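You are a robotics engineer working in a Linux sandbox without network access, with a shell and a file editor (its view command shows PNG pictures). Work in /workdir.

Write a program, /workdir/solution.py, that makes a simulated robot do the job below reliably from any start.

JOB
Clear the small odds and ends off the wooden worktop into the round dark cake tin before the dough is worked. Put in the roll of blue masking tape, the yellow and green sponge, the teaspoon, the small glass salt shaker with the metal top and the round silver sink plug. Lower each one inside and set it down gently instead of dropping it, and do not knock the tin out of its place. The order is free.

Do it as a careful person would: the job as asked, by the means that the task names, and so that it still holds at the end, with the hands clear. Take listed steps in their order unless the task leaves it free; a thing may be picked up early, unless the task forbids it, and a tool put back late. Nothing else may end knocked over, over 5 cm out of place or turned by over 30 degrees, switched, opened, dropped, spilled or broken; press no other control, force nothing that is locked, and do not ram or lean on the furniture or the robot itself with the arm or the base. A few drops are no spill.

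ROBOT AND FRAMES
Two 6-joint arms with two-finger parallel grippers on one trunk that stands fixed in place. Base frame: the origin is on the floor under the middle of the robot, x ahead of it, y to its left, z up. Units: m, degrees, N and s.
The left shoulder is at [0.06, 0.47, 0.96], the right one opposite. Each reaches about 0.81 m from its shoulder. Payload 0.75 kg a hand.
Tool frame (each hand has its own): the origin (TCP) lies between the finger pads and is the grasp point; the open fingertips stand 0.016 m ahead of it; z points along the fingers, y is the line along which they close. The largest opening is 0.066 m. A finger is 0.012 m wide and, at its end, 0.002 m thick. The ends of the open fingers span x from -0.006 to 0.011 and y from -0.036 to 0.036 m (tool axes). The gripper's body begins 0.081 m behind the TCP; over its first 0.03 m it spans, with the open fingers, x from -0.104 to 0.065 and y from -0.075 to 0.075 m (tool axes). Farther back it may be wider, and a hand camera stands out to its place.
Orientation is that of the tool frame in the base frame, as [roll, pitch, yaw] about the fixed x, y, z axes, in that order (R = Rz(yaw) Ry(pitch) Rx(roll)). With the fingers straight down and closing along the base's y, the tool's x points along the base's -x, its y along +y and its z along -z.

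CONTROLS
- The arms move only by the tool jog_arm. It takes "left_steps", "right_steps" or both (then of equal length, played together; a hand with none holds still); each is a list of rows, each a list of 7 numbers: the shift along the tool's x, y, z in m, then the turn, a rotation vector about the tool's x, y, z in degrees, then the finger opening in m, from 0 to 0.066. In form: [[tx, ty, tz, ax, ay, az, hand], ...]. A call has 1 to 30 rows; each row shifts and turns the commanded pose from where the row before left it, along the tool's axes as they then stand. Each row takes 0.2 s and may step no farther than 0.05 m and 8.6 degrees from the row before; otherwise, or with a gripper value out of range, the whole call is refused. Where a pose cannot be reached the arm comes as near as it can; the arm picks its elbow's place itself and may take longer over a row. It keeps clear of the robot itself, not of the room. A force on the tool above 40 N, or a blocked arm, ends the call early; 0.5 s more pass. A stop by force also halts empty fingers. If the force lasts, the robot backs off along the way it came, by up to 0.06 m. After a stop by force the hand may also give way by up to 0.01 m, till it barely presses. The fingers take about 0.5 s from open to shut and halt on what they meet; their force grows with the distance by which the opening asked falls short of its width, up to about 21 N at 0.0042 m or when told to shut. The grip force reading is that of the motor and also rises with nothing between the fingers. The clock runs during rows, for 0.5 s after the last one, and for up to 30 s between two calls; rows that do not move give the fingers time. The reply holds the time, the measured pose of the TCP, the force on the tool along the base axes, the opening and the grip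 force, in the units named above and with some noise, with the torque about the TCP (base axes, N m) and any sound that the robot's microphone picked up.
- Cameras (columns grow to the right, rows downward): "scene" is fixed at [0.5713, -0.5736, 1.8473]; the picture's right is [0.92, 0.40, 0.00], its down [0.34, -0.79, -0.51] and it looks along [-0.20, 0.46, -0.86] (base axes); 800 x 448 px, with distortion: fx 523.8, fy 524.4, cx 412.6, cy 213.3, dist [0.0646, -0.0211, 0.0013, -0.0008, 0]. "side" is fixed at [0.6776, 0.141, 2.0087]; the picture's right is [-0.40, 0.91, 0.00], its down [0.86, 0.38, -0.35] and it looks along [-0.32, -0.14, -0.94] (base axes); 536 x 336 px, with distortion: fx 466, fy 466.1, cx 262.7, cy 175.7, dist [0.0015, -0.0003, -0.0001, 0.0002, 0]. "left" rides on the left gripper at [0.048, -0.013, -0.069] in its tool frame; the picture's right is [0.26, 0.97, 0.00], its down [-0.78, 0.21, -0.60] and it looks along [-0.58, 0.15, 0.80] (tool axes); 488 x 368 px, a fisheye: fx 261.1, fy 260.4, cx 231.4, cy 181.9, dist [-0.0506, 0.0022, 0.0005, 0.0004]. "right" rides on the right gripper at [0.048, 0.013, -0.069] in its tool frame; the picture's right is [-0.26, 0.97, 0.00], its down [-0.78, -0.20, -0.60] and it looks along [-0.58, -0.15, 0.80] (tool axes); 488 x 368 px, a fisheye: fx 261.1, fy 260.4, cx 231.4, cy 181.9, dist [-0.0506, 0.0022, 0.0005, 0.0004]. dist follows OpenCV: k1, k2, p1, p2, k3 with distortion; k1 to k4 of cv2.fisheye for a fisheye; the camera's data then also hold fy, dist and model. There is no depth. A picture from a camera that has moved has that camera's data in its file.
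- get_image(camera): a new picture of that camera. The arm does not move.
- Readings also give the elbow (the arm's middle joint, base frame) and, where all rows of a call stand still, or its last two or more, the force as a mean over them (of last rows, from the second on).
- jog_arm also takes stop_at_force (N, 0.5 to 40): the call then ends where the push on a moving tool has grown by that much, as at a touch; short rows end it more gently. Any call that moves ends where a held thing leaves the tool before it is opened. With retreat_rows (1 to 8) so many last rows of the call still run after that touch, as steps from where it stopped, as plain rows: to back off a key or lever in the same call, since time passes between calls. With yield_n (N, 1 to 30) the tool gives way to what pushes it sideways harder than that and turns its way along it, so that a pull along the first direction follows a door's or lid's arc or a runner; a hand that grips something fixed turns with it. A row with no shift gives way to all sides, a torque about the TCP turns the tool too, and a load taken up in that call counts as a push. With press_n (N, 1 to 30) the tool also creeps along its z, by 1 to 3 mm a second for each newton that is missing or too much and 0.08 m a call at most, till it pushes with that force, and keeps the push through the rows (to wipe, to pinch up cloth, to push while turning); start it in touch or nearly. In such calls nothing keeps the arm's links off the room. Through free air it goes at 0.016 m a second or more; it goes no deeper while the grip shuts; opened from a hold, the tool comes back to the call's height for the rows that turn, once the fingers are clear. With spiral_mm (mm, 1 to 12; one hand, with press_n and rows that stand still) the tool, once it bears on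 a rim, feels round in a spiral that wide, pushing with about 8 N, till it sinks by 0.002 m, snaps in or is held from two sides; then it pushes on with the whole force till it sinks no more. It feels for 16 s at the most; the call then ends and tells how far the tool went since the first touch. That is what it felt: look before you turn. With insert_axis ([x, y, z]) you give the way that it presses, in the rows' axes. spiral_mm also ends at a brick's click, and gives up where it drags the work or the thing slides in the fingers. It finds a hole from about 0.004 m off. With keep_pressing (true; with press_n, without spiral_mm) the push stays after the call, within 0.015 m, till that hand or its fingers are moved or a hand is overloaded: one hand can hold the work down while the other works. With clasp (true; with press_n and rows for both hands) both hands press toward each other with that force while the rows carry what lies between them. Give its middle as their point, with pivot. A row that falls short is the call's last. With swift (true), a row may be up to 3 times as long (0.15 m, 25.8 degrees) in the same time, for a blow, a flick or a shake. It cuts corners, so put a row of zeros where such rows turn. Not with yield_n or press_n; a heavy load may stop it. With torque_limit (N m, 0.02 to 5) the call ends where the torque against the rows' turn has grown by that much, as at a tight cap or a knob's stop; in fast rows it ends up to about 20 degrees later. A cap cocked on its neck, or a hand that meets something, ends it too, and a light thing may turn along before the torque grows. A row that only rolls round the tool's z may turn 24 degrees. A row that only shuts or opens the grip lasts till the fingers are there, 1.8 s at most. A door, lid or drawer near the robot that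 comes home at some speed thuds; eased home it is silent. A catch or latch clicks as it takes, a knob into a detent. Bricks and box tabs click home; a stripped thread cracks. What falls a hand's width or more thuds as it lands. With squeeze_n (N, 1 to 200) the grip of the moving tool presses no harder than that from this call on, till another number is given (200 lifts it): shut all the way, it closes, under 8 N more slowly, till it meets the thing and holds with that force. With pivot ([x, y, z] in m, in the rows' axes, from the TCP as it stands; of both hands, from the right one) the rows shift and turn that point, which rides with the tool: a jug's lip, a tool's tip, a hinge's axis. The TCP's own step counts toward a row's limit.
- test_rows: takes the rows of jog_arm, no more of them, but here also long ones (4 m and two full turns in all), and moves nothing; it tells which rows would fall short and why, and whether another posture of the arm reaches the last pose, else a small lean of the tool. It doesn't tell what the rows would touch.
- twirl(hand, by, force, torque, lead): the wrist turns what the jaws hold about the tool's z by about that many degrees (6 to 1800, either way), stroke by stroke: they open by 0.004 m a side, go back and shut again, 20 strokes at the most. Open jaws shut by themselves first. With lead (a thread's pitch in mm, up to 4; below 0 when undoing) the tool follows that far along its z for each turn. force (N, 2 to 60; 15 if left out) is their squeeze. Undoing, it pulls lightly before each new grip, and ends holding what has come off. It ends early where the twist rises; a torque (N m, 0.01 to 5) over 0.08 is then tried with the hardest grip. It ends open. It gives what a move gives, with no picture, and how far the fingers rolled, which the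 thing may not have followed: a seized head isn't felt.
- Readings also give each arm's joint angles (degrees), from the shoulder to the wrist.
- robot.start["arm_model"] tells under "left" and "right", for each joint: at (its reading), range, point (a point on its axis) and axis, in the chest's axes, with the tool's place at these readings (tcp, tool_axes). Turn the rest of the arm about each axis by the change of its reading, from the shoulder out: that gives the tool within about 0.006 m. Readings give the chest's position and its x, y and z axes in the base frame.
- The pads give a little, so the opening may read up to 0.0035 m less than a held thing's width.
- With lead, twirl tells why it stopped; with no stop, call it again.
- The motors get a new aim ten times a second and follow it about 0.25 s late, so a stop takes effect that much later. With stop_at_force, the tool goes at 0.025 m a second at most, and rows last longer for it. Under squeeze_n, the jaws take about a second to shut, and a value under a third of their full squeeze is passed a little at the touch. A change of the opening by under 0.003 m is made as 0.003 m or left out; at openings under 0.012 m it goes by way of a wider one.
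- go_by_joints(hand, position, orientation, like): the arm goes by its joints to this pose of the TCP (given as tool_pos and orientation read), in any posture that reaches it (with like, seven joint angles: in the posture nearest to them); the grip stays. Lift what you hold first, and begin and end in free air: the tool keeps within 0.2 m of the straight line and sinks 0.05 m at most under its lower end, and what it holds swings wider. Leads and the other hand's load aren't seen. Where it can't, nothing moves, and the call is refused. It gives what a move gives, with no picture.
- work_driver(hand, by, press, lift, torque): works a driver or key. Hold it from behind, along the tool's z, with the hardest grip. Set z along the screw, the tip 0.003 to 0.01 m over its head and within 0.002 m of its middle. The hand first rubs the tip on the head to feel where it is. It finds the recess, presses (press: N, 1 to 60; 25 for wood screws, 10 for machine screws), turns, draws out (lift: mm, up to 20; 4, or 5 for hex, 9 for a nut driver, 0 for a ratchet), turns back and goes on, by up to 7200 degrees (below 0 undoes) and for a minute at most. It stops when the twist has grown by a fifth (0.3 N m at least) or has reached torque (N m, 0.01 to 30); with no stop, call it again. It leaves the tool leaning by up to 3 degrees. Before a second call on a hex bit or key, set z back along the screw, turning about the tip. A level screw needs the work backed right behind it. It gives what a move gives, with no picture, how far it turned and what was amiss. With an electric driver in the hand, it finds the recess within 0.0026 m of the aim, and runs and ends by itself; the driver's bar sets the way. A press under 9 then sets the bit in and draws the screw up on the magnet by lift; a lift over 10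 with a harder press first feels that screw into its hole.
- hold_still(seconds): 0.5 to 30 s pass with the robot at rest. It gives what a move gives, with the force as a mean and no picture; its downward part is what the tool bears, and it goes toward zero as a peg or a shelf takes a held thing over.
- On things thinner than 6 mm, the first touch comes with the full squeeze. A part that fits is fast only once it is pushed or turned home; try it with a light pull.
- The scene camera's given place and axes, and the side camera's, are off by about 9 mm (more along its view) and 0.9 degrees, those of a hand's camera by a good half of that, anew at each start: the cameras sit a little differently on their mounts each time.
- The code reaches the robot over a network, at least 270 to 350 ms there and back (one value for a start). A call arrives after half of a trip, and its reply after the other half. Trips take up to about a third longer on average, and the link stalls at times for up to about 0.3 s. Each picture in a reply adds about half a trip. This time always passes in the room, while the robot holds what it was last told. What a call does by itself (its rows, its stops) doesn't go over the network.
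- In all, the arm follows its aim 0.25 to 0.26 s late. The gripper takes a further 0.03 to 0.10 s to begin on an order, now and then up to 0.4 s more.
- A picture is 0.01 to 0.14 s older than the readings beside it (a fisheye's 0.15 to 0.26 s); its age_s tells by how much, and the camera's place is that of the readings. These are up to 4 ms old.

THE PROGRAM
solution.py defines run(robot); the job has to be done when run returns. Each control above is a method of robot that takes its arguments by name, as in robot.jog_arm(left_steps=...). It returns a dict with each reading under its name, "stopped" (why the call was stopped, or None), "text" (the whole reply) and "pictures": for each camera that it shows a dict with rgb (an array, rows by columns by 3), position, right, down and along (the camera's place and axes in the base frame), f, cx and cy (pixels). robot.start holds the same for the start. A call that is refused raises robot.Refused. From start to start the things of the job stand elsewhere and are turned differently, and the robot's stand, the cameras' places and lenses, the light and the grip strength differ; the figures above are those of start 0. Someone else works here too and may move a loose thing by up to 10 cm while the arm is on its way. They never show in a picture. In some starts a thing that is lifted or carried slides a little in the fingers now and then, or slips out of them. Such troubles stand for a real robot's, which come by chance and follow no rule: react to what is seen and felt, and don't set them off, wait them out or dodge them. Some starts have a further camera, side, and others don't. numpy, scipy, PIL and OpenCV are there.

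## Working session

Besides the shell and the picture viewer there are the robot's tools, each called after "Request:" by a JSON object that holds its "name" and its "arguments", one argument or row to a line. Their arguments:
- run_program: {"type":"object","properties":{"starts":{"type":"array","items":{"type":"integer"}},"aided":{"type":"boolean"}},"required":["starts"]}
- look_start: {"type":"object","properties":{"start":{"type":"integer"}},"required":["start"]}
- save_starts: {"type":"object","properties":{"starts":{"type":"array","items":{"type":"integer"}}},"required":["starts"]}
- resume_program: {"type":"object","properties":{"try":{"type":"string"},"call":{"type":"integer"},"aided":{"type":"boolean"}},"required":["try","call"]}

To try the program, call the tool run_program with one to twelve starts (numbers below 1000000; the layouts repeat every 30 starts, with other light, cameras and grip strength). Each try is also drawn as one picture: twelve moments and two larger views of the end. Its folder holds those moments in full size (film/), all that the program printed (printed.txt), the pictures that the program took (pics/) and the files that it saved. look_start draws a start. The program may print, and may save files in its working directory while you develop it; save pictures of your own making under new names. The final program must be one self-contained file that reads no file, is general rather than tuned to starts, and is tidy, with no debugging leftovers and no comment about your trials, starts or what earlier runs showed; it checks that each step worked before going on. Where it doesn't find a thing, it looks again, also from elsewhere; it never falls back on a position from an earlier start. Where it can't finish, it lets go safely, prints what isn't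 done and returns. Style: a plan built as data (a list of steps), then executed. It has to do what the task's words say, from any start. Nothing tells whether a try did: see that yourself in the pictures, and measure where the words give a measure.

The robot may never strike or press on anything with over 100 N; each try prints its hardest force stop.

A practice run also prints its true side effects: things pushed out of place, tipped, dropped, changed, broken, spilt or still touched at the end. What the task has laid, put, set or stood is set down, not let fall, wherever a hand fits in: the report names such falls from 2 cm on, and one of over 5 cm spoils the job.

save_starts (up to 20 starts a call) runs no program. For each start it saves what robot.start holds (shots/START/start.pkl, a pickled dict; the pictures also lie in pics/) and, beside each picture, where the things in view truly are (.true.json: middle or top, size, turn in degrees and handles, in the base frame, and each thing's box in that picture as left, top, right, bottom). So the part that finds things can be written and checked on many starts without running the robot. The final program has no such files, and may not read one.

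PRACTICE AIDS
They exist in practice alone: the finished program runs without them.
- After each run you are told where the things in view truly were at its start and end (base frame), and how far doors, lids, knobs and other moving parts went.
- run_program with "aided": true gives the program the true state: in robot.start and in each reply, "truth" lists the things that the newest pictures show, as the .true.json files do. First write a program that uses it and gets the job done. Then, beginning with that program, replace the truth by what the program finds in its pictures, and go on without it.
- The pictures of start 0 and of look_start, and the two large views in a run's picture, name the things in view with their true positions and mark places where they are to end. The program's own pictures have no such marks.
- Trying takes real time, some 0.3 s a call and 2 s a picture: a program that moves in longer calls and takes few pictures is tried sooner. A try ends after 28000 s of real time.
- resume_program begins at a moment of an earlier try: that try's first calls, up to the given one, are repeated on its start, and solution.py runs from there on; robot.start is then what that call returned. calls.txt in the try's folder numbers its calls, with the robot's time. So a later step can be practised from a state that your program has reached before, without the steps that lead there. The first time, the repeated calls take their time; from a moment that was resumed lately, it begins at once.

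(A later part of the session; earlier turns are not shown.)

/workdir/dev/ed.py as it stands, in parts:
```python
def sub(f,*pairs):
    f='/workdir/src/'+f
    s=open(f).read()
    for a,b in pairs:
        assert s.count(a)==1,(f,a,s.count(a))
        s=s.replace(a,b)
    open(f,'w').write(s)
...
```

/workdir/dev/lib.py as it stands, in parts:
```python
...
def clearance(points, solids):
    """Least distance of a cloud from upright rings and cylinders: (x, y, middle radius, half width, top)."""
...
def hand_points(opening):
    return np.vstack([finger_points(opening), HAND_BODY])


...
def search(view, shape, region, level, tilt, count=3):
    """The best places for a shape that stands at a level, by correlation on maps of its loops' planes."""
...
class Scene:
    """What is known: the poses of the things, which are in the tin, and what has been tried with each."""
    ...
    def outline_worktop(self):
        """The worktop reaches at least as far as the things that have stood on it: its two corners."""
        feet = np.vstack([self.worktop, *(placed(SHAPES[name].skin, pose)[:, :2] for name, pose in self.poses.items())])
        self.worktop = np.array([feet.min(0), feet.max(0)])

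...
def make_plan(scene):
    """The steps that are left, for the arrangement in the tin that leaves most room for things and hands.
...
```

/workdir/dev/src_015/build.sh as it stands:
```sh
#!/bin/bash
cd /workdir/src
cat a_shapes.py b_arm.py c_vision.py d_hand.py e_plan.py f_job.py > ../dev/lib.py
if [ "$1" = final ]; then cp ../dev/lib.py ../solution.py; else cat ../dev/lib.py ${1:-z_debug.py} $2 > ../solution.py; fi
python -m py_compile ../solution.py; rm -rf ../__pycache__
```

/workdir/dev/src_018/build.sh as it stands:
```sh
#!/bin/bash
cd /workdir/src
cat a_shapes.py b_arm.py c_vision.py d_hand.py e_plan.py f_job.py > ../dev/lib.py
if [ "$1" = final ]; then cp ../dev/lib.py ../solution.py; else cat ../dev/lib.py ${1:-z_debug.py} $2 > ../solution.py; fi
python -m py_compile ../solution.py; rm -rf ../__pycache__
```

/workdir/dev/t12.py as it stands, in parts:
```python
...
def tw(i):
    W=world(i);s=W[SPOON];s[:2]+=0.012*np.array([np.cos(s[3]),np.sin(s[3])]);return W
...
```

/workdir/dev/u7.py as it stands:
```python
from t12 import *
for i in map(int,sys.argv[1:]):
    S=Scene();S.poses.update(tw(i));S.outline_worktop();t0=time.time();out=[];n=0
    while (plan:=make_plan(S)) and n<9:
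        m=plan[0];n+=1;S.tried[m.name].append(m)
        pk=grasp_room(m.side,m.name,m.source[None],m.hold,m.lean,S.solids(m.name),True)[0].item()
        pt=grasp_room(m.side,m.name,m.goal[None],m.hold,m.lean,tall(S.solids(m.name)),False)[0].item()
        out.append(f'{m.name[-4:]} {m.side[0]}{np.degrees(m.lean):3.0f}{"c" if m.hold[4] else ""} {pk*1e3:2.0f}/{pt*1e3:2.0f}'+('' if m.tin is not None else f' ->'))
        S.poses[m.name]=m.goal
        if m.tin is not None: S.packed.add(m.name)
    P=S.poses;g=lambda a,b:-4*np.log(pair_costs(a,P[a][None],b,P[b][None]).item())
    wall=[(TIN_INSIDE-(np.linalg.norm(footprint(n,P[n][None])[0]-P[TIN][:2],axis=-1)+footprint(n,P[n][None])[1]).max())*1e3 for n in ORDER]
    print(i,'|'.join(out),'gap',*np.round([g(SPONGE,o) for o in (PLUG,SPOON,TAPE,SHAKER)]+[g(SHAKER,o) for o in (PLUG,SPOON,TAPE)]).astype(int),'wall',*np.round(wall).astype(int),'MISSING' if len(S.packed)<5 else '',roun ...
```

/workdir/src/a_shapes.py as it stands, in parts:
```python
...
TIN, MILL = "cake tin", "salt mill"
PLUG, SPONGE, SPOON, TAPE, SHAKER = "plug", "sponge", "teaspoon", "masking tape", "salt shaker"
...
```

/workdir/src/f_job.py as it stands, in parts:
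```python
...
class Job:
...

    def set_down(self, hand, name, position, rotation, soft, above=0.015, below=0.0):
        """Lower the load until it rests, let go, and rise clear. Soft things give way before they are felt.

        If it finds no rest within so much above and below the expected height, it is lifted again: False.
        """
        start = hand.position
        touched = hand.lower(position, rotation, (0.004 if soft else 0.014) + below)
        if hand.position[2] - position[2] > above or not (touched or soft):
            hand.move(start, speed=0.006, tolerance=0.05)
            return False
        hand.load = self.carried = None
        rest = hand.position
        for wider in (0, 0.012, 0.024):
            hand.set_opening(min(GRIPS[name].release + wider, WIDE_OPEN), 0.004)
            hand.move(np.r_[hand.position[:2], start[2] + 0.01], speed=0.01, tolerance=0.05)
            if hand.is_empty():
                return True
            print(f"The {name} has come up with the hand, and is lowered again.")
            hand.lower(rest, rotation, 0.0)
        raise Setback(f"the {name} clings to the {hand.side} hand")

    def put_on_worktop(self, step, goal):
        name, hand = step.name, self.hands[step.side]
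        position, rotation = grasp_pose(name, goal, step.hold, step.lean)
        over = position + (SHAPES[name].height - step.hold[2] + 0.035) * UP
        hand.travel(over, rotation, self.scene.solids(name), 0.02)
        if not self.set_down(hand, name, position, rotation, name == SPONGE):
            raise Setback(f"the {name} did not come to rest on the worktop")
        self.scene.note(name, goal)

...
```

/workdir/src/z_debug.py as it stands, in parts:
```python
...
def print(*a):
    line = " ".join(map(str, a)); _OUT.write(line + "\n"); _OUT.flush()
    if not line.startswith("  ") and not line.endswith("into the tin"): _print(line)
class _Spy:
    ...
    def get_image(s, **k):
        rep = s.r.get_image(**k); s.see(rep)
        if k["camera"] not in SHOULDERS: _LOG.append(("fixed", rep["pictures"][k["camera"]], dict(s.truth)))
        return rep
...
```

```bash
cd /workdir; python - <<'E'
import glob,re
rows=[]
for f in sorted(glob.glob('runs/01[3-8]_*/full.txt')):
    if '018_start101' in f: continue
    L=[l for l in open(f) if not l.startswith('      [')]
    idx=[i for i,l in enumerate(L) if l.startswith('   step lean')]+[len(L)]
    for a,b in zip(idx,idx[1:]):
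        m=re.match(r'   step lean (-?\d+) hold (\[.*?\]) room (-?\d+)/(-?\d+)',L[a])
        if not m: continue
        name=L[a+1].split(':')[0];blk=''.join(L[a:b])
        ok='lowered' in blk;why='ok' if ok else 'sightF' if 'sight False' in blk else 'refF' if 'refine False' in blk else 'slip' if 'has left' in blk else 'other'
        q=re.findall(r'refine \w+ .*q(\d\.\d+)',blk.split('survey')[0])
        rows.append((name,int(m[1]),why,float(q[-1]) if q else 0,f[5:-9],int(m[3]),int(m[4]),'into' in L[a+1]))
import collections,numpy as np
for name in sorted({r[0] for r in rows}):
    print(name)
    for lo,hi in ((-50,-31),(-30,-11),(-10,10),(11,30),(31,50)):
        R=[r for r in rows if r[0]==name and lo<=r[1]<=hi]
        if R: print('  ',lo,hi,dict(collections.Counter(r[2] for r in R)),'q',np.percentile([r[3] for r in R if r[3]],[0,50]).round(2))
print(len(glob.glob('runs/01[3-8]_*/full.txt')))
for name in sorted({r[0] for r in rows}): print(name,np.percentile([r[6] for r in rows if r[0]==name and r[7]],[0,10,25,50,75]))
E
```

```text
masking tape
   -50 -31 {'ok': 2} q [0.99 0.99]
   -30 -11 {'ok': 4} q [0.7 1. ]
   -10 10 {'ok': 6} q [0.99 1.  ]
   11 30 {'ok': 3} q [0.98 0.98]
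plug
   -30 -11 {'ok': 6, 'slip': 1} q [0.54 0.98]
   -10 10 {'ok': 3} q [0.55 0.83]
   11 30 {'refF': 1, 'ok': 2} q [0.61 0.7 ]
   31 50 {'ok': 3, 'slip': 1} q [0.53 0.75]
salt shaker
   -50 -31 {'refF': 1, 'ok': 4} q [0.29 0.62]
   -30 -11 {'ok': 3} q [0.77 0.84]
   -10 10 {'ok': 2, 'slip': 1} q [0.5  0.62]
   31 50 {'ok': 4} q [0.36 0.52]
sponge
   -30 -11 {'ok': 5} q [0.81 1.  ]
   -10 10 {'ok': 6} q [0.96 1.  ]
teaspoon
   -50 -31 {'ok': 3, 'other': 1} q [0.48 0.66]
   -30 -11 {'other': 1, 'slip': 2, 'refF': 2, 'ok': 1} q [0.42 0.7 ]
   -10 10 {'ok': 8, 'refF': 1, 'other': 1, 'slip': 1} q [0.51 0.66]
   11 30 {'ok': 6, 'slip': 1, 'refF': 3, 'other': 1} q [0.27 0.54]
60
masking tape [ 9. 10. 12. 13. 18.]
plug [ 6.   9.2 15.  17.5 24.5]
salt shaker [ 9.    9.1  10.   11.5  17.25]
sponge [ 4.   5.  11.  15.  17.5]
teaspoon [ 8.   12.6  17.75 23.   27.  ]
```

```bash
cd /workdir; cat runs/017_start104/printed.txt; awk 'NR>=85 && NR<=125' runs/017_start104/calls.txt | cut -c1-200; ls runs/017_start104
```

```text
plug: right hand, into the tin
sponge: right hand, into the tin
teaspoon: left hand, to a handier place
teaspoon: left hand, into the tin
salt shaker: right hand, into the tin
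masking tape: left hand, into the tin
Setback: the load has left the left hand
masking tape: left hand, into the tin
All five things are in the tin.
85 220.5 s jog_arm
86 223.2 s jog_arm
87 225.6 s jog_arm
88 227.2 s jog_arm
89 238.7 s jog_arm
90 239.0 s get_image
91 241.4 s jog_arm
92 241.8 s get_image
93 243.6 s jog_arm
94 245.6 s jog_arm
95 247.4 s jog_arm
96 248.9 s jog_arm
97 250.8 s jog_arm
98 256.4 s jog_arm
99 256.7 s get_image
100 258.4 s jog_arm
101 258.7 s get_image
102 261.4 s jog_arm
103 263.0 s jog_arm
104 264.3 s jog_arm
105 265.6 s jog_arm
106 267.0 s jog_arm
107 268.5 s jog_arm
108 269.8 s jog_arm
109 271.1 s jog_arm
110 273.5 s jog_arm
111 276.3 s jog_arm
112 278.3 s jog_arm
113 289.2 s jog_arm
114 290.4 s jog_arm
115 296.5 s jog_arm
116 296.9 s get_image
117 299.9 s jog_arm
118 300.2 s get_image
119 302.1 s jog_arm
120 305.6 s jog_arm
121 307.3 s jog_arm
122 308.8 s jog_arm
123 310.6 s jog_arm
124 316.1 s jog_arm
125 316.5 s get_image
calls.txt
film
film.png
pics
printed.txt
solution.py
```

```bash
cd /workdir; cat > solution.py <<'E'
def run(robot):
    s = robot.start
    print({k: s[k] for k in s if k.startswith("left") and "angles" not in k}, s["left_joint angles"], s["stopped"])
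    r = robot.get_image(camera="left")
    print([(t["name"], t["centre"], t.get("tilt"), t.get("yaw")) for t in r["truth"] if t["name"] in ("cake tin", "teaspoon", "sponge")])
E
```

```text
(no output)
```

Request:
{"name": "resume_program", "arguments": {
  "try": "017_start104",
  "call": 104,
  "aided": true
}}

```text
start 104: the program ran to its end; ended at 265 s after 1 calls; force stops 0; side effects: teaspoon is still touched; picture: runs/021_start104/film.png
truly, at the start (base frame, m): masking tape middle [0.399, 0.407, 0.912], turned 13.0 degrees; cake tin middle [0.455, -0.106, 0.937], turned -2.0 degrees; sponge middle [0.54, -0.29, 0.916]; teaspoon middle [0.504, 0.157, 0.907], turned -171.0 degrees; salt shaker middle [0.384, 0.107, 0.944], turned 2.0 degrees; plug middle [0.45, -0.335, 0.913], turned 67.0 degrees
truly, at the end (base frame, m): masking tape middle [0.399, 0.407, 0.912], turned 13.0 degrees; cake tin middle [0.455, -0.106, 0.937], turned -2.0 degrees; sponge middle [0.423, -0.146, 0.92]; teaspoon middle [0.419, -0.091, 0.954], turned -76.0 degrees; salt shaker middle [0.384, 0.107, 0.944], turned 2.0 degrees; plug middle [0.486, -0.067, 0.917], turned 96.0 degrees; salt mill middle [0.5, -0.53, 0.99], turned -90.0 degrees
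truly, parts that move: kitchen scale tare button slides from 0 (shut) to 2 (open) mm: -0 at the start, -0 to -0 on the way, -0 at the end; top tool unit drawer slides from 0 (shut) to 475 (open) mm: 0 at the start, 0 to 0 on the way, 0 at the end; right pantry cupboard door turns from 0 (shut) to 108 (open) degrees: 0 at the start, 0 to 0 on the way, 0 at the end; left pantry cupboard door turns from 0 (shut) to 108 (open) degrees: 0 at the start, 0 to 0 on the way, 0 at the end
{'left_tool_pos': [0.4216, -0.0931, 0.9597], 'left_orientation': [177.5, -41.4, -73.1], 'left_ft_force': [5.6, -5.1, 9.1], 'left_torque': [0.39, 0.18, -0.12], 'left_gripper_width': 0.0042, 'left_gripper_force': 26.1, 'left_elbow': [0.21, 0.273, 1.1391], "left joints allow a turn about the tool's z of": [320.0, -20.0]} [52.6, 42.8, 0.0, 52.9, 21.7, 47.4, 149.1] None
[('cake tin', [0.455, -0.106, 0.937], 0, -2.0), ('sponge', [0.421, -0.14, 0.92], None, None), ('teaspoon', [0.419, -0.091, 0.954], 18, -76.0)]
```

Request:
{"name": "resume_program", "arguments": {
  "try": "017_start104",
  "call": 109,
  "aided": true
}}

```text
start 104: the program ran to its end; ended at 272 s after 1 calls; force stops 0; side effects: teaspoon is still touched; picture: runs/022_start104/film.png
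truly, at the start (base frame, m): masking tape middle [0.399, 0.407, 0.912], turned 13.0 degrees; cake tin middle [0.455, -0.106, 0.937], turned -2.0 degrees; sponge middle [0.54, -0.29, 0.916]; teaspoon middle [0.504, 0.157, 0.907], turned -171.0 degrees; salt shaker middle [0.384, 0.107, 0.944], turned 2.0 degrees; plug middle [0.45, -0.335, 0.913], turned 67.0 degrees
truly, at the end (base frame, m): masking tape middle [0.399, 0.407, 0.912], turned 13.0 degrees; cake tin middle [0.438, -0.124, 0.937], turned -9.0 degrees; sponge middle [0.405, -0.172, 0.92]; teaspoon middle [0.414, -0.094, 0.941], turned -74.0 degrees; salt shaker middle [0.384, 0.107, 0.944], turned 2.0 degrees; plug middle [0.473, -0.088, 0.917], turned 90.0 degrees; salt mill middle [0.5, -0.53, 0.99], turned -90.0 degrees
{'left_tool_pos': [0.4168, -0.095, 0.9411], 'left_orientation': [177.6, -40.7, -73.8], 'left_ft_force': [3.5, -0.2, 7.8], 'left_torque': [0.11, 0.13, 0.06], 'left_gripper_width': 0.0042, 'left_gripper_force': 26.1, 'left_elbow': [0.21, 0.27, 1.1361], "left joints allow a turn about the tool's z of": [320.0, -20.0]} [53.1, 43.7, 0.0, 54.6, 22.2, 45.7, 147.9] None
[('cake tin', [0.438, -0.124, 0.937], 0, -9.0), ('sponge', [0.405, -0.173, 0.92], None, None), ('teaspoon', [0.414, -0.094, 0.941], 32, -74.0)]
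```

Request:
{"name": "resume_program", "arguments": {
  "try": "017_start104",
  "call": 111,
  "aided": true
}}

```text
start 104: the program ran to its end; ended at 277 s after 1 calls; force stops 0; side effects: none; picture: runs/023_start104/film.png
truly, at the start (base frame, m): masking tape middle [0.399, 0.407, 0.912], turned 13.0 degrees; cake tin middle [0.455, -0.106, 0.937], turned -2.0 degrees; sponge middle [0.54, -0.29, 0.916]; teaspoon middle [0.504, 0.157, 0.907], turned -171.0 degrees; salt shaker middle [0.384, 0.107, 0.944], turned 2.0 degrees; plug middle [0.45, -0.335, 0.913], turned 67.0 degrees
truly, at the end (base frame, m): masking tape middle [0.399, 0.407, 0.912], turned 13.0 degrees; cake tin middle [0.434, -0.122, 0.937], turned -7.0 degrees; sponge middle [0.403, -0.165, 0.92]; teaspoon middle [0.419, -0.089, 0.941], turned -71.0 degrees; salt shaker middle [0.384, 0.107, 0.944], turned 2.0 degrees; plug middle [0.468, -0.086, 0.917], turned 91.0 degrees; salt mill middle [0.5, -0.53, 0.99], turned -90.0 degrees
{'left_tool_pos': [0.4134, -0.0975, 1.0035], 'left_orientation': [176.6, -40.0, -73.6], 'left_ft_force': [-10.0, 14.4, -3.9], 'left_torque': [-0.22, -0.08, 0.1], 'left_gripper_width': 0.0179, 'left_gripper_force': 0.0, 'left_elbow': [0.21, 0.269, 1.1351], "left joints allow a turn about the tool's z of": [330.0, -20.0]} [53.3, 43.8, 0.0, 42.1, 19.1, 58.3, 153.6] None
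[('cake tin', [0.434, -0.122, 0.937], 0, -7.0), ('sponge', [0.403, -0.165, 0.92], None, None), ('teaspoon', [0.419, -0.089, 0.941], 36, -71.0)]
```

```bash
cd /workdir/dev; cat > g1.py <<'E'
from lib import *
for pos,ori,tin in (([0.4216,-0.0931,0.9597],[177.5,-41.4,-73.1],[0.455,-0.106]),([0.4168,-0.095,0.9411],[177.6,-40.7,-73.8],[0.438,-0.124]),([0.4168,-0.095,0.9411],[177.6,-40.7,-73.8],[0.455,-0.106])):
    R=Rotation.from_euler('xyz',ori,degrees=True).as_matrix();c=hand_points(0.018);P=pos+c@R.T
    d=clearance(P[:,None],[(*tin,0.101,0.003,0.975)]);i=d.argmin();print((d[i]*1e3).round(1),c[i].round(3),P[i].round(3))
E
python g1.py; cd ..; grep -v '^   nb' runs/018_start104/full.txt | cut -c1-170 | awk '/step lean/{c++} c==4 || c==5' | grep -v '^      \[' | head -40; ls runs/017_start104/pics | head -80 | tr '\n' ' '
```

```text
13.8 [-0.02   0.034 -0.054] [ 0.376 -0.053  0.988]
1.5 [-0.022  0.037 -0.064] [ 0.367 -0.048  0.976]
0.6 [-0.02   0.034 -0.054] [ 0.372 -0.055  0.97 ]
   step lean 10 hold [-0.012, 0.0, 0.01, 3.142, 0.0] room 28/21 from [0.492, 0.158, 0.9, 3.297] to [0.485, 0.165, 0.9, 1.571]
teaspoon: left hand, to a handier place
   sight True aspoon [1 2] z0.7 [ 1.5 -1.6 -0. ] q0.91
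   refine True aspoon [0 1] z3.4 [ 1.1 -2.5 -0. ] q0.85
  lowered +4.2 True xy [ 1. -1.]
   step lean -40 hold [-0.012, 0.0, 0.01, 0.0, 0.0] room 20/8 from [0.485, 0.165, 0.9, 1.571] to [0.443, -0.079, 0.935, 2.356]
teaspoon: left hand, into the tin
   sight True aspoon [3 1] z-0.5 [ 1.2 -2.3 -0. ] q0.77
   refine True aspoon [2 2] z2.7 [ 1.7 -1.4 -0. ] q0.54
   held off [ 0. -4.  2.] tilt 14 w 4.9
   sight True ke tin [1 5] z-1.7 [ 1.6 -1.3 -0. ] q0.59
   held off [-1. -4.  2.] tilt 15 w 4.9
   sight True ke tin [1 5] z-2.0 [ 1.5 -1.4 -0. ] q0.42
  lowered -3.7 False xy [ 1. -1.]
   placed ke tin [1 5] z-2.0 t0 | plug [-1  8] z2.0 t0 | sponge [2 6] z5.1 tNone | aspoon [-1  5] z33.0 t2
000_left.json 000_left.png 000_right.json 000_right.png 000_scene.json 000_scene.png 000_side.json 000_side.png 002_left.json 002_left.png 004_left.json 004_left.png 007_left.json 007_left.png 010_left.json 010_left.png 012_right.json 012_right.png 015_right.json 015_right.png 017_right.json 017_right.png 020_right.json 020_right.png 021_scene.json 021_scene.png 022_side.json 022_side.png 025_left.json 025_left.png 029_right.json 029_right.png 033_right.json 033_right.png 035_right.json 035_right.png 045_right.json 045_right.png 047_right.json 047_right.png 063_right.json 063_right.png 065_right.json 065_right.png 073_right.json 073_right.png 075_right.json 075_right.png 087_right.json 087_right.png 092_left.json 092_left.png 095_left.json 095_left.png 113_left.json 113_left.png 115_left.json 115_left.png 123_left.json 123_left.png 125_left.json 125_left.png 142_right.json 142_right.png 144_right.json 144_right.png 152_right.json 152_right.png 154_right.json 154_right.png 157_right.json 157_right.png 172_left.json 172_left.png 174_left.json 174_left.png 187_left.json 187_left.png 189_left.json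 189_left.png 
```

```bash
cd /workdir; ls runs/022_start104 runs/022_start104/film runs/022_start104/pics | tr '\n' ' '
```

```text
runs/022_start104: calls.txt film film.png pics printed.txt solution.py  runs/022_start104/film: 00_263s.png 01_263s.png 02_263s.png 03_263s.png 04_263s.png 05_263s.png 06_272s.png 07_272s.png 08_272s.png 09_272s.png 10_272s.png 11_272s.png  runs/022_start104/pics: 137_left.json 137_left.png 
```

```bash
cd /workdir/src; PYTHONPATH=../dev python - <<'E'
from ed import *
sub('f_job.py',('''self.set_down(hand, name, position, rotation, name == SPONGE):''','''self.set_down(hand, name, position, rotation, name == SPONGE, above=0.025):'''),
('''soft, above=0.015, below=0.0):''','''soft, above, below=0.0):'''))
E
./build.sh; cd ../dev; (OMP_NUM_THREADS=1 python u7.py $(seq 0 2 29) > /tmp/u7a.txt & OMP_NUM_THREADS=1 python u7.py $(seq 1 2 29) > /tmp/u7b.txt; wait); sort -n /tmp/u7a.txt /tmp/u7b.txt | tee /tmp/u7_base.txt
```

```text
Still running in the background as job /tmp/bash_jobs.1000/ab82cd17f26d (pid 8615).
```

```bash
cat /tmp/u7_base.txt
```

```text
0 plug r-10 56/41 ->|plug l 45 35/17|onge r-30 51/ 6|poon l-10 18/27 ->|poon l-30 42/23|aker l 45 43/12|tape l-30 49/17 gap 10 26 26 15 16 59 12 wall 7 13 16 19 10  43
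1 plug r 25 72/20|onge r 10 57/13|poon l-30 37/22|aker l 50 39/17|tape l-20 45/19 gap 12 26 16 18 17 58 14 wall 10 16 20 16 12  32
2 plug r-15 64/29|onge r  0 79/19|poon l-30 20/19|aker l-20 47/16|tape l-30 49/14 gap 16 16 16 19 16 45 14 wall 13 12 19 17 10  47
3 plug r-15 61/21|onge r  5 72/15|poon l-35 31/14|aker l-10 92/35 ->|aker r-30 28/19|tape l-10 89/58 ->|tape r 30 25/13 gap 14 26 16 23 21 44 12 wall 13 13 19 14 14  40
4 plug r-20 78/ 9|onge r 20 34/10|poon l-30 24/19|aker l 50 33/12|tape l-25 43/25 gap 14 16 16 20 21 34 12 wall 13 10 21 14 14  31
5 plug r 30 48/15|onge r-15 14/ 9|poon l 25 24/20|aker l-35 32/14|tape l 15 78/23 gap 12 16 16 18 17 58 14 wall 10 16 18 16 12  35
6 plug r 20 50/22|onge r -5 44/15|poon l-35 24/18|aker r 35 20/18|tape l-30 33/21 gap 14 16 16 23 21 50 12 wall 13 13 19 14 14  31
7 plug r 25 57/15|onge r-15 53/10|poon l 15 25/20|aker l-35 61/18|tape l-15 37/24 gap 16 26 16 19 16 59 14 wall 13 12 19 17 10  39
8 plug r-15 87/29|onge r -5 59/20|poon l-35 32/18|aker r 35 26/18|tape l-30 44/16 gap 12 26 16 17 12 56 15 wall 14 16 20 14 12  44
9 plug r 30 60/15|onge r-15 30/10|poon l 25 19/19|aker l-35 57/14|tape l 15 78/22 gap 12 16 16 18 17 58 14 wall 10 16 18 16 12  34
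10 plug r-15 60/18|onge r  5 43/14|poon l-15c 15/35 ->|poon r 20 22/27|aker l-10 48/28 ->|aker r-30 36/19|tape l-40 25/15 gap 14 26 16 23 21 44 12 wall 13 13 19 14 14  54
11 plug r-15 65/29|onge r  0 40/19|poon l 30 17/17|aker l-30 44/13|tape l-35 38/10 gap 16 16 16 19 16 31 14 wall 13 12 18 17 10  43
12 plug r-15 75/28|onge r  0 44/19|poon l-40 20/14|aker l-30 68/13|tape l-35 38/10 gap 16 16 16 19 16 43 14 wall 13 12 18 17 10  30
13 plug r 20 47/22|onge r  5 35/19|poon l-30  9/21|aker l-20 73/14|tape l-30 49/16 gap 12 26 16 18 17 38 14 wall 10 16 19 16 12  38
14 plug r 25 49/25|onge r -5 32/16|poon l 10 29/10 ->|poon l-40 20/ 6|aker r 40 26/18|tape l-40 25/10 gap 12 26 16 17 12 48 15 wall 14 16 12 14 12  37
15 plug r 20 61/23|onge r  0 73/15|poon l 25 31/20|aker l 50 52/17|tape l-20 31/16 gap 14 26 16 23 21 44 12 wall 13 13 19 14 14  30
16 plug r-15 89/20|onge r  5 74/15|poon l 20 49/27|aker r 35 28/18|tape l-25 61/16 gap 14 26 16 23 21 44 12 wall 13 13 19 14 14  36
17 plug r-15 63/29|onge r -5 28/15|poon l-20 48/23|aker l 45 34/17|tape l-25 61/19 gap 14 26 16 23 21 44 12 wall 13 13 19 14 14  43
18 plug r-15 26/29|onge r  0 80/15|poon r-40 12/14|aker l-10 51/24 ->|aker r-20 31/20|tape l-40 25/12 gap 14 16 16 23 21 62 12 wall 13 13 21 14 14  44
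19 plug r-15 73/20|onge r  5 69/15|poon l-30 44/21|aker r-35 16/18|tape l-35 38/12 gap 14 16 16 23 21 50 12 wall 13 13 19 14 14  32
20 plug r-15 32/28|onge r  5 53/20|poon r 25  5/25|aker r 40 26/18|tape l-40 25/10 gap 12 26 16 17 12 56 15 wall 14 16 20 14 12  37
21 plug r 25 66/20|onge r-10 75/13|poon l-25 11/17|aker l 50 28/13|tape l-25 31/19 gap 12 16 16 18 17 57 14 wall 10 16 19 16 12  29
22 plug r-15 29/29|onge r -5 43/17|poon l-40 20/11|aker r-20 25/16|tape l-40 25/13 gap 15 16 12 19 18 50 17 wall 13 17 20 10 14  36
23 plug r 25 48/19|onge r-10 82/11|poon l-30 41/22|aker l 50 53/11|tape l-30 49/16 gap 12 16 16 18 17 57 14 wall 10 16 19 16 12  26
24 plug r 25 72/20|onge r-10 30/13|poon l-30 20/20|aker l 50 68/13|tape l-25 44/19 gap 12 26 16 18 17 61 14 wall 10 16 17 16 12  23
25 plug r-20 78/12|onge r 15 79/14|poon l-25 20/19|aker l 45 56/13|tape l-20 28/28 gap 14 26 16 20 21 44 12 wall 13 10 19 14 14  23
26 plug r-15 53/29|onge r  0 40/15|poon l-15 23/28 ->|poon r-10 16/23|aker l-10 53/27 ->|aker r-20 30/20|tape l-40 25/10 gap 14 26 16 23 21 44 12 wall 13 13 19 14 14  56
27 plug r-10 36/33 ->|plug l 45 23/17|onge r-30 33/ 6|poon l-30 38/23|aker l 45 31/12|tape l 25 59/21 gap 10 26 26 15 16 59 12 wall 7 13 16 19 10  28
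28 plug r 35 44/ 9|onge r-20 28/ 7|poon l-10 48/37|aker l-30 86/19|tape l  0 90/24 gap 12 26 16 17 26 56 15 wall 10 16 20 14 12  36
29 plug r-10 42/51 ->|plug l 25 14/25|onge r-20 57/ 7|poon l  5 43/32|aker l-25 75/16|tape l -5 88/18 gap 10 26 26 15 16 59 12 wall 14 17 19 13 12  48
```

```bash
cd /workdir; python - <<'E'
import cv2,numpy as np,glob
fs=['runs/017_start104/pics/%s.png'%n for n in ('075_right','087_right','092_left','095_left','113_left','115_left','123_left','125_left')]+['runs/022_start104/pics/137_left.png']
ims=[cv2.imread(f) for f in fs]
for i,f in zip(ims,fs): cv2.putText(i,f.split('/')[-1],(5,20),0,.6,(0,0,255),2)
cv2.imwrite('v/g2.png',np.vstack([np.hstack(ims[i:i+3]) for i in (0,3,6)]))
E
```

```text
(no output)
```

View /workdir/v/g2.png

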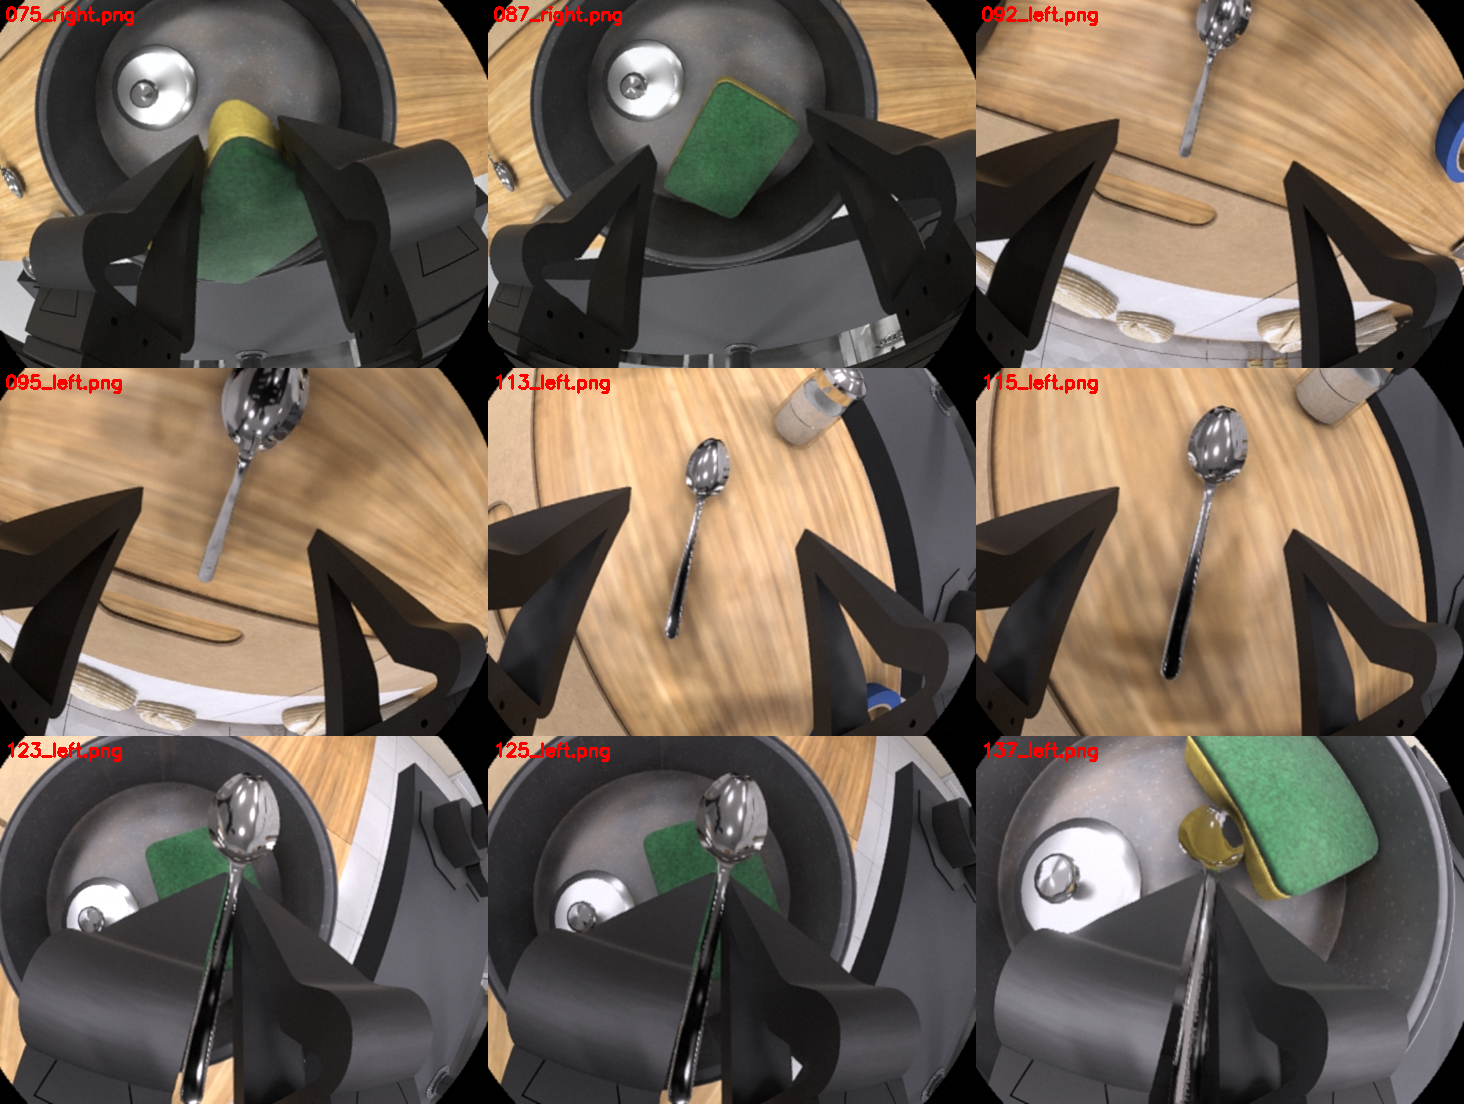

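```bash
cd /workdir; python - <<'E'
import glob,re
for f in sorted(glob.glob('runs/01[3-8]_*/full.txt')):
    L=[l for l in open(f) if not l.startswith('      [')]
    idx=[i for i,l in enumerate(L) if l.startswith('   step lean')]+[len(L)]
    for a,b in zip(idx,idx[1:]):
        if not L[a+1].startswith('teaspoon'): continue
        blk=''.join(L[a:b]);h=re.findall(r'held off (\[.*?\]) tilt (\d+) w ([\d.]+)',blk)
        if not h: continue
        m=re.match(r'   step lean (-?\d+) hold \[(.*?)\]',L[a]);hold=m[2].split(', ')
        lo=re.search(r'lowered (\S+) (\w+)',blk);pl=re.search(r'placed.*aspoon (\[.*?\]) z\S+ t(\d+)',blk)
        print(f[5:-9],'lean',m[1],'yaw',hold[3][:3],'cant',hold[4] if len(hold)>4 else '',h[0][0],'tilt',h[0][1],h[-1][1],'w',h[0][2],lo and lo.groups(),pl and pl.groups(),'TIN' if 'TIN MOVED' in blk else '')
E
```

```text
013_start13 lean 30 yaw 0.0 cant  [-6. 19. -3.] tilt 2 2 w 4.6 None None 
013_start14 lean -40 yaw 0.0 cant  [  8. -13.   2.] tilt 2 1 w 4.9 None None 
013_start2 lean -30 yaw 3.1 cant  [-16.   0.   0.] tilt 2 3 w 4.8 None None 
013_start26 lean 20 yaw 3.1 cant  [  2. -11.   1.] tilt 2 2 w 5.3 None None 
013_start26 lean 20 yaw 3.1 cant  [  3. -12.   4.] tilt 1 1 w 5.3 None None 
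013_start26 lean 20 yaw 3.1 cant  [ 3. -9.  1.] tilt 1 1 w 5.4 None None 
013_start28 lean -10 yaw 0.0 cant  [11.  3. -2.] tilt 1 1 w 5.0 None None 
013_start3 lean -35 yaw 3.1 cant  [-3.  9.  3.] tilt 3 3 w 5.3 None None 
013_start4 lean -30 yaw 0.0 cant  [12. -1. -3.] tilt 5 5 w 5.1 None None 
013_start5 lean 20 yaw 0.0 cant  [-12.  -1.  -1.] tilt 4 3 w 5.0 None None 
013_start7 lean 15 yaw 0.0 cant  [-10.  11.  -3.] tilt 2 2 w 4.7 None None 
013_start9 lean 25 yaw 0.0 cant  [-9.  1. -3.] tilt 4 4 w 4.9 None None 
014_start0 lean -35 yaw 3.1 cant 0.0 [-4. -6.  4.] tilt 4 5 w 4.9 ('-2.2', 'True') ('[7 5]', '6') 
014_start10 lean -40 yaw 0.0 cant 0.0 [-4. -4.  2.] tilt 9 8 w 5.0 ('-2.7', 'False') ('[0 2]', '6') 
014_start11 lean 30 yaw 0.0 cant 0.0 [-5. -3.  0.] tilt 1 2 w 4.7 ('-2.5', 'False') ('[4 0]', '5') 
014_start12 lean -30 yaw 0.0 cant 0.0 [ 4.  8. -4.] tilt 8 7 w 4.3 ('+1.0', 'True') ('[-6 -3]', '18') 
014_start20 lean 25 yaw 0.0 cant 0.0 [-1.  1. -2.] tilt 17 17 w 4.6 ('-4.9', 'False') ('[2 2]', '16') 
014_start21 lean -25 yaw 0.0 cant 0.0 [-3. -2.  1.] tilt 2 2 w 5.0 ('-4.2', 'False') ('[ 6 -2]', '3') 
014_start22 lean -40 yaw 3.1 cant 0.0 [ 2.  4. -5.] tilt 3 3 w 4.9 ('-3.7', 'True') ('[ 2 -6]', '18') 
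014_start26 lean 25 yaw 0.0 cant 0.0 [3. 2. 3.] tilt 6 6 w 4.9 ('-2.9', 'False') ('[-2 -8]', '13') 
014_start27 lean -30 yaw 0.0 cant 0.0 [ 0. -2.  3.] tilt 4 3 w 4.8 ('-3.3', 'False') ('[-6 10]', '12') 
014_start29 lean -10 yaw 3.1 cant 0.0 [ 2. -2. -1.] tilt 3 3 w 4.9 ('-3.7', 'False') ('[1 4]', '1') 
014_start3 lean -35 yaw 3.1 cant 0.0 [-0. -1.  3.] tilt 3 3 w 5.1 ('-0.1', 'True') ('[ 0 -3]', '6') 
014_start5 lean 15 yaw 0.0 cant 0.0 [-0.  2.  0.] tilt 2 1 w 5.0 ('-3.0', 'False') ('[ 0 -2]', '14') 
015_start0 lean -35 yaw 3.1 cant 0.0 [-3. -8.  4.] tilt 2 3 w 5.1 ('-1.4', 'True') ('[5 8]', '6') 
015_start11 lean -35 yaw 3.1 cant 0.0 [-9. -1.  2.] tilt 4 4 w 4.5 ('+2.1', 'True') ('[11 -3]', '5') 
015_start17 lean -20 yaw 0.0 cant 0.0 [ 1.  1. -6.] tilt 5 5 w 5.1 ('+3.0', 'True') ('[ 0 -2]', '6') 
015_start23 lean -30 yaw 0.0 cant 0.0 [ 1. -2.  0.] tilt 3 3 w 4.8 ('+1.3', 'True') ('[-3  4]', '10') 
015_start24 lean -35 yaw 0.0 cant 0.0 [-1. -5.  2.] tilt 15 15 w 4.8 ('+0.3', 'True') ('[0 6]', '13') 
015_start25 lean -20 yaw 0.0 cant 0.0 [4. 9. 3.] tilt 2 2 w 5.0 ('-0.7', 'True') ('[-7 -9]', '4') 
015_start31 lean -30 yaw 0.0 cant 0.0 [ 1.  2. -7.] tilt 4 3 w 4.9 ('+1.7', 'True') ('[4 1]', '4') 
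015_start36 lean -30 yaw 3.1 cant 0.0 [11. 15. -5.] tilt 3 3 w 5.0 ('-0.7', 'True') ('[-11 -17]', '9') 
015_start38 lean -35 yaw 0.0 cant 0.0 [ 1. -2. -6.] tilt 0 0 w 4.8 ('+1.5', 'True') ('[0 4]', '4') 
015_start44 lean -40 yaw 0.0 cant 0.0 [ 2. -6.  2.] tilt 5 5 w 4.8 ('+2.1', 'True') ('[-3  8]', '6') 
015_start50 lean 25 yaw 0.0 cant 0.0 [-1.  2.  1.] tilt 7 6 w 5.0 ('-3.4', 'False') ('[-1  2]', '18') 
015_start57 lean -30 yaw 0.0 cant 0.0 [ 1. -3.  3.] tilt 1 1 w 4.8 ('-3.5', 'False') ('[-7  6]', '9') 
016_start15 lean 25 yaw 3.1 cant 0.0 [1. 1. 2.] tilt 2 4 w 5.0 ('-2.5', 'True') ('[4 2]', '11') 
016_start16 lean -25 yaw 3.1 cant 0.0 [-6. -9.  2.] tilt 1 1 w 5.0 ('-5.0', 'False') ('[9 4]', '6') 
016_start18 lean -30 yaw 0.0 cant 0.0 [-0.  2.  1.] tilt 5 4 w 5.1 ('-3.9', 'False') ('[ 1 -9]', '13') 
016_start19 lean -25 yaw 3.1 cant 0.0 [-2. -0. -3.] tilt 6 6 w 4.7 ('-3.3', 'False') ('[ 5 -8]', '6') 
016_start23 lean -30 yaw 0.0 cant 0.0 [0. 0. 4.] tilt 14 15 w 4.8 ('-4.7', 'False') ('[-3  0]', '8') 
016_start32 lean -35 yaw 3.1 cant 0.0 [-5. -7. -5.] tilt 4 3 w 4.7 ('-0.4', 'True') ('[5 4]', '11') 
016_start34 lean -35 yaw 0.0 cant 0.0 [ 2.  2. -2.] tilt 1 1 w 5.1 ('-1.6', 'True') ('[0 1]', '7') 
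016_start37 lean 15 yaw 0.0 cant 0.0 [3. 4. 0.] tilt 2 2 w 5.2 ('+1.7', 'True') ('[-2 -2]', '12') 
016_start39 lean 25 yaw 0.0 cant 0.0 [-2.  2. -4.] tilt 1 1 w 4.6 ('+0.2', 'True') ('[ 1 -4]', '5') 
016_start43 lean -35 yaw 3.1 cant 0.0 [ 3.  6. -7.] tilt 3 3 w 4.9 ('+1.4', 'True') ('[ 0 -7]', '4') 
016_start56 lean 25 yaw 0.0 cant 0.0 [2. 4. 3.] tilt 3 3 w 5.0 ('-3.3', 'False') ('[ -3 -11]', '14') 
016_start58 lean -10 yaw 0.0 cant 0.0 [-2.  3.  1.] tilt 1 0 w 5.0 ('-3.0', 'False') ('[-1  0]', '13') 
018_start100 lean 20 yaw 3.1 cant 0.0 [-1. -1. -1.] tilt 12 12 w 4.9 ('-3.6', 'False') ('[-4  1]', '17') 
018_start101 lean 30 yaw 0.0 cant 0.0 [-6. -1. -0.] tilt 1 1 w 4.7 ('-5.3', 'False') ('[ 9 -5]', '11') 
018_start104 lean -40 yaw 0.0 cant 0.0 [ 0. -4.  2.] tilt 14 15 w 4.9 ('-3.7', 'False') ('[-1  5]', '2') 
018_start60 lean 30 yaw 0.0 cant 0.0 [-11.  -3.   4.] tilt 2 3 w 4.2 ('-3.2', 'False') ('[12  5]', '18') 
018_start64 lean -35 yaw 0.0 cant 0.0 [ 1.  2. -3.] tilt 2 1 w 5.1 ('-1.2', 'True') ('[-2  0]', '5') 
018_start72 lean 30 yaw 3.1 cant 0.0 [  9.   8. -10.] tilt 1 1 w 4.6 ('+4.8', 'True') ('[-13  -4]', '4') 
018_start74 lean -40 yaw 0.0 cant 0.0 [ 1. -6.  1.] tilt 4 4 w 5.1 ('-4.3', 'False') ('[-3  7]', '14') 
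018_start80 lean 25 yaw 0.0 cant 0.0 [-1. -3.  1.] tilt 2 1 w 4.8 ('-2.5', 'True') ('[-2  4]', '18') 
018_start86 lean 15 yaw 0.0 cant 0.0 [ 5. -3.  4.] tilt 179 179 w 5.0 ('-4.5', 'False') ('[-4  1]', '174') 
018_start87 lean -30 yaw 0.0 cant 0.0 [ 1. -4.  4.] tilt 4 3 w 4.7 ('-4.5', 'False') ('[-3  2]', '6') 
018_start88 lean -10 yaw 3.1 cant -0.33 [1. 4. 1.] tilt 17 17 w 5.0 ('-4.1', 'False') ('[ 1 -5]', '9') 
018_start89 lean 5 yaw 3.1 cant 0.0 [ 1. -2. -1.] tilt 2 2 w 5.2 ('-3.9', 'False') ('[-4  4]', '7') 
```

```bash
cd /workdir; for r in 018_start104 018_start74; do grep -E 'step lean|measure|survey' runs/$r/full.txt | cut -c1-150 | head -12; done; cd dev; cat > g3.py <<'E'
from t12 import *
S=Scene();S.poses.update(tw(14));S.outline_worktop();print({n:p.round(3) for n,p in S.poses.items()},S.worktop)
for s in make_plan(S): print(s.name,s.side,round(np.degrees(s.lean)),s.hold,(s.goal-S.poses[TIN]*[1,1,1,0]).round(3))
E
python g3.py
```

```text
   survey ke tin [-11   8] z0.0 | t mill [ 1 15] z0.0 | g tape [-3 -6] z0.0 | sponge [-11  11] z0.0 | plug [-10  15] z0.0 | shaker [-12   7] z0.0 | as
   survey ke tin [-3 -4] z0.0 | t mill [11  3] z0.0 | g tape [1 0] z0.0 | sponge [ 6 -5] z0.0 | plug [ 0 -3] z0.0 | shaker [-4 -4] z0.0 | aspoon [1 5]
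   step lean -15 hold [0.0, 0.0, 0.021, 0.0, 0.0] room 41/18 from [0.45, -0.338, 0.9, 3.142] to [0.502, -0.12, 0.904, 3.403]
      [97s r 5r  [0.4435, -0.3369, 0.9548] w0.0 g20.0 F[0.5, -0.5, -0.2] stopped in row 5 (right hand): the held thing left the tool; the commanded po
   survey ke tin [-5  0] z0.0 | t mill [2 3] z0.0 | g tape [ 4 -1] z0.0 | sponge [0 2] z0.0 | plug [2 4] z0.0 | shaker [1 0] z0.0 | aspoon [0 3] z0.0 
   step lean -15 hold [0.0, 0.0, 0.021, 0.0, 0.0] room 35/18 from [0.451, -0.332, 0.9, 2.356] to [0.49, -0.136, 0.904, 2.88]
   step lean 0 hold [0.033, 0.019, 0.02, 0.785, 0.0] room 24/17 from [0.54, -0.288, 0.9, 4.726] to [0.443, -0.079, 0.901, 3.927]
   measure sponge [-3 -3] z7.0 q1.00 true [0.446, -0.075, 0.92]
   step lean 10 hold [-0.012, 0.0, 0.01, 3.142, 0.0] room 28/21 from [0.492, 0.158, 0.9, 3.297] to [0.485, 0.165, 0.9, 1.571]
   step lean -40 hold [-0.012, 0.0, 0.01, 0.0, 0.0] room 20/8 from [0.485, 0.165, 0.9, 1.571] to [0.443, -0.079, 0.935, 2.356]
   step lean -45 hold [0.0, 0.0, 0.069, 0.0, 0.0] room 27/50 from [0.385, 0.107, 0.9, 3.927] to [0.38, -0.355, 0.9, 3.142]
   step lean 0 hold [0.0, 0.0, 0.069, 0.0, 0.0] room 82/17 from [0.38, -0.355, 0.9, 4.189] to [0.436, -0.161, 0.902, 4.451]
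   survey ke tin [-7  5] z0.0 | t mill [-8 18] z0.0 | g tape [-5 -7] z0.0 | sponge [-7  5] z0.0 | plug [-9 12] z0.0 | shaker [-13   7] z0.0 | aspoon [
   survey ke tin [-2 -3] z0.0 | t mill [11  3] z0.0 | g tape [ 0 -1] z0.0 | sponge [ 7 -6] z0.0 | plug [ 0 -2] z0.0 | shaker [-6 -5] z0.0 | aspoon [-1
   step lean 20 hold [0.0, 0.0, 0.021, 0.0, 0.0] room 58/23 from [0.45, -0.337, 0.9, -0.0] to [0.503, -0.119, 0.904, 0.262]
   step lean 0 hold [0.033, 0.019, 0.02, 0.785, 0.0] room 21/16 from [0.547, -0.296, 0.9, 4.726] to [0.435, -0.08, 0.903, 4.189]
   measure sponge [-2 -3] z7.3 q1.03 true [0.432, -0.073, 0.92]
   step lean 10 hold [-0.012, 0.0, 0.01, 3.142, 0.0] room 33/21 from [0.491, 0.159, 0.9, 3.302] to [0.483, 0.165, 0.9, 1.571]
   step lean -5 hold [-0.012, 0.0, 0.01, 0.0, 0.0] room 17/18 from [0.492, 0.157, 0.901, 3.307] to [0.483, 0.165, 0.9, 2.094]
   step lean 20 hold [-0.012, 0.0, 0.01, 3.142, 0.0] room 8/35 from [0.487, 0.085, 0.9, 3.409] to [0.483, 0.165, 0.9, 1.571]
   step lean -40 hold [-0.012, 0.0, 0.01, 0.0, 0.0] room 20/9 from [0.483, 0.165, 0.9, 1.571] to [0.442, -0.078, 0.935, 2.356]
   step lean 35 hold [0.0, 0.0, 0.069, 0.0, 0.0] room 19/11 from [0.378, 0.102, 0.9, 1.047] to [0.456, -0.162, 0.903, 1.571]
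   step lean -10 hold [0.0, -0.047, 0.016, 0.0, 0.0] room 92/31 from [0.399, 0.406, 0.9, 4.712] to [0.413, 0.085, 0.9, 4.189]
   step lean 30 hold [0.0, 0.047, 0.016, 0.0, 0.0] room 22/12 from [0.413, 0.085, 0.9, 7.592] to [0.448, -0.076, 0.947, 2.094]
{'masking tape': array([0.399, 0.407, 0.9  , 0.227]), 'cake tin': array([ 0.455, -0.106,  0.9  , -0.035]), 'sponge': array([ 0.54 , -0.29 ,  0.9  ,  1.571]), 'teaspoon': array([ 0.492,  0.155,  0.9  , -2.985]), 'salt shaker': array([0.384, 0.107, 0.9  , 0.035]), 'plug': array([ 0.45 , -0.335,  0.9  ,  1.169]), 'salt mill': array([ 0.5  , -0.53 ,  0.9  , -1.571])} [[ 0.34319789 -0.55729798]
 [ 0.57313818  0.46290353]]
plug right 25 (0, 0, 0.021, 0, 0) [0.03  0.04  0.004 0.785]
sponge right -5 (0.033, 0.019, 0.02, 3.9269908169872414, 0) [-0.03  -0.01   0.004  5.498]
teaspoon left 10 (-0.012, 0, 0.0105, 3.141592653589793, 0) [0.028 0.269 0.    4.189]
teaspoon left -40 (-0.012, 0, 0.0105, 3.141592653589793, 0) [-0.03  -0.01   0.035  4.974]
salt shaker right 40 (0, 0, 0.069, 0, 0) [ 0.06  -0.02   0.004  6.021]
masking tape left -40 (0, -0.047, 0.016, 0, 0) [-0.03   0.     0.041  2.356]
```

```bash
cd /workdir; python - <<'E'
import glob,re,collections
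C=collections.Counter();N=0
for f in sorted(glob.glob('runs/0[01][0-9]_*/printed.txt')):
    r=f.split('/')[1]
    if int(r[:3])<8 or int(r[:3])>18: continue
    g=f.replace('printed','full')
    import os
    L=[l.rstrip() for l in open(g if os.path.exists(g) else f)];N+=1
    cur=None;out=[]
    for i,l in enumerate(L):
        m=re.match(r'(plug|sponge|teaspoon|masking tape|salt shaker): (\w+) hand',l)
        if m: cur=m[1]
        if 'has left' in l:
            z=[re.search(r'\[([-\d.]+), ([-\d.]+), ([-\d.]+)\] w',x) for x in L[max(0,i-6):i] if 'left the tool' in x]
            out.append((cur,z[0][3] if z and z[0] else None));C[cur]+=1
    if out: print(r,out,[l for l in L if 'Not done' in l or 'taken to lie' in l])
print(N,C)
E
```

```text
010_start3 [('plug', None), ('plug', None)] []
013_start0 [('plug', '0.9556'), ('plug', '1.0403'), ('plug', None), ('plug', None)] []
013_start10 [('plug', '0.997'), ('plug', '1.0278'), ('masking tape', '1.0269')] ['Not done: teaspoon']
013_start13 [('teaspoon', '0.9482')] []
013_start2 [('plug', '1.0198')] []
013_start3 [('teaspoon', '0.9474')] ['Not done: salt shaker']
014_start0 [('masking tape', '1.0235'), ('masking tape', '0.9503')] ['Not done: masking tape']
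014_start11 [('masking tape', '0.9469'), ('masking tape', '0.9446')] ['Not done: masking tape']
014_start12 [('masking tape', '0.9562')] []
014_start20 [('masking tape', '1.0099')] []
014_start27 [('plug', '0.9592'), ('salt shaker', '1.0401')] []
015_start11 [('teaspoon', '1.0126'), ('teaspoon', '0.949')] []
015_start24 [('salt shaker', '1.0568')] []
015_start44 [('teaspoon', '0.9532'), ('masking tape', '0.9778')] []
016_start15 [('salt shaker', '1.0289')] []
016_start23 [('teaspoon', '1.0111')] []
016_start37 [('masking tape', '0.9531')] []
017_start104 [('masking tape', None)] []
017_start106 [('teaspoon', None), ('salt shaker', None)] []
017_start111 [('teaspoon', None)] []
018_start101 [('salt shaker', '1.07')] ['Not done: salt shaker']
018_start104 [('plug', '0.9548')] []
018_start60 [('teaspoon', '0.9514')] []
018_start72 [('salt shaker', '1.0152')] []
018_start86 [('teaspoon', '1.0502'), ('teaspoon', None)] []
018_start87 [('plug', '1.0298'), ('teaspoon', '1.0421')] []
93 Counter({'plug': 12, 'teaspoon': 12, 'masking tape': 10, 'salt shaker': 6})
```

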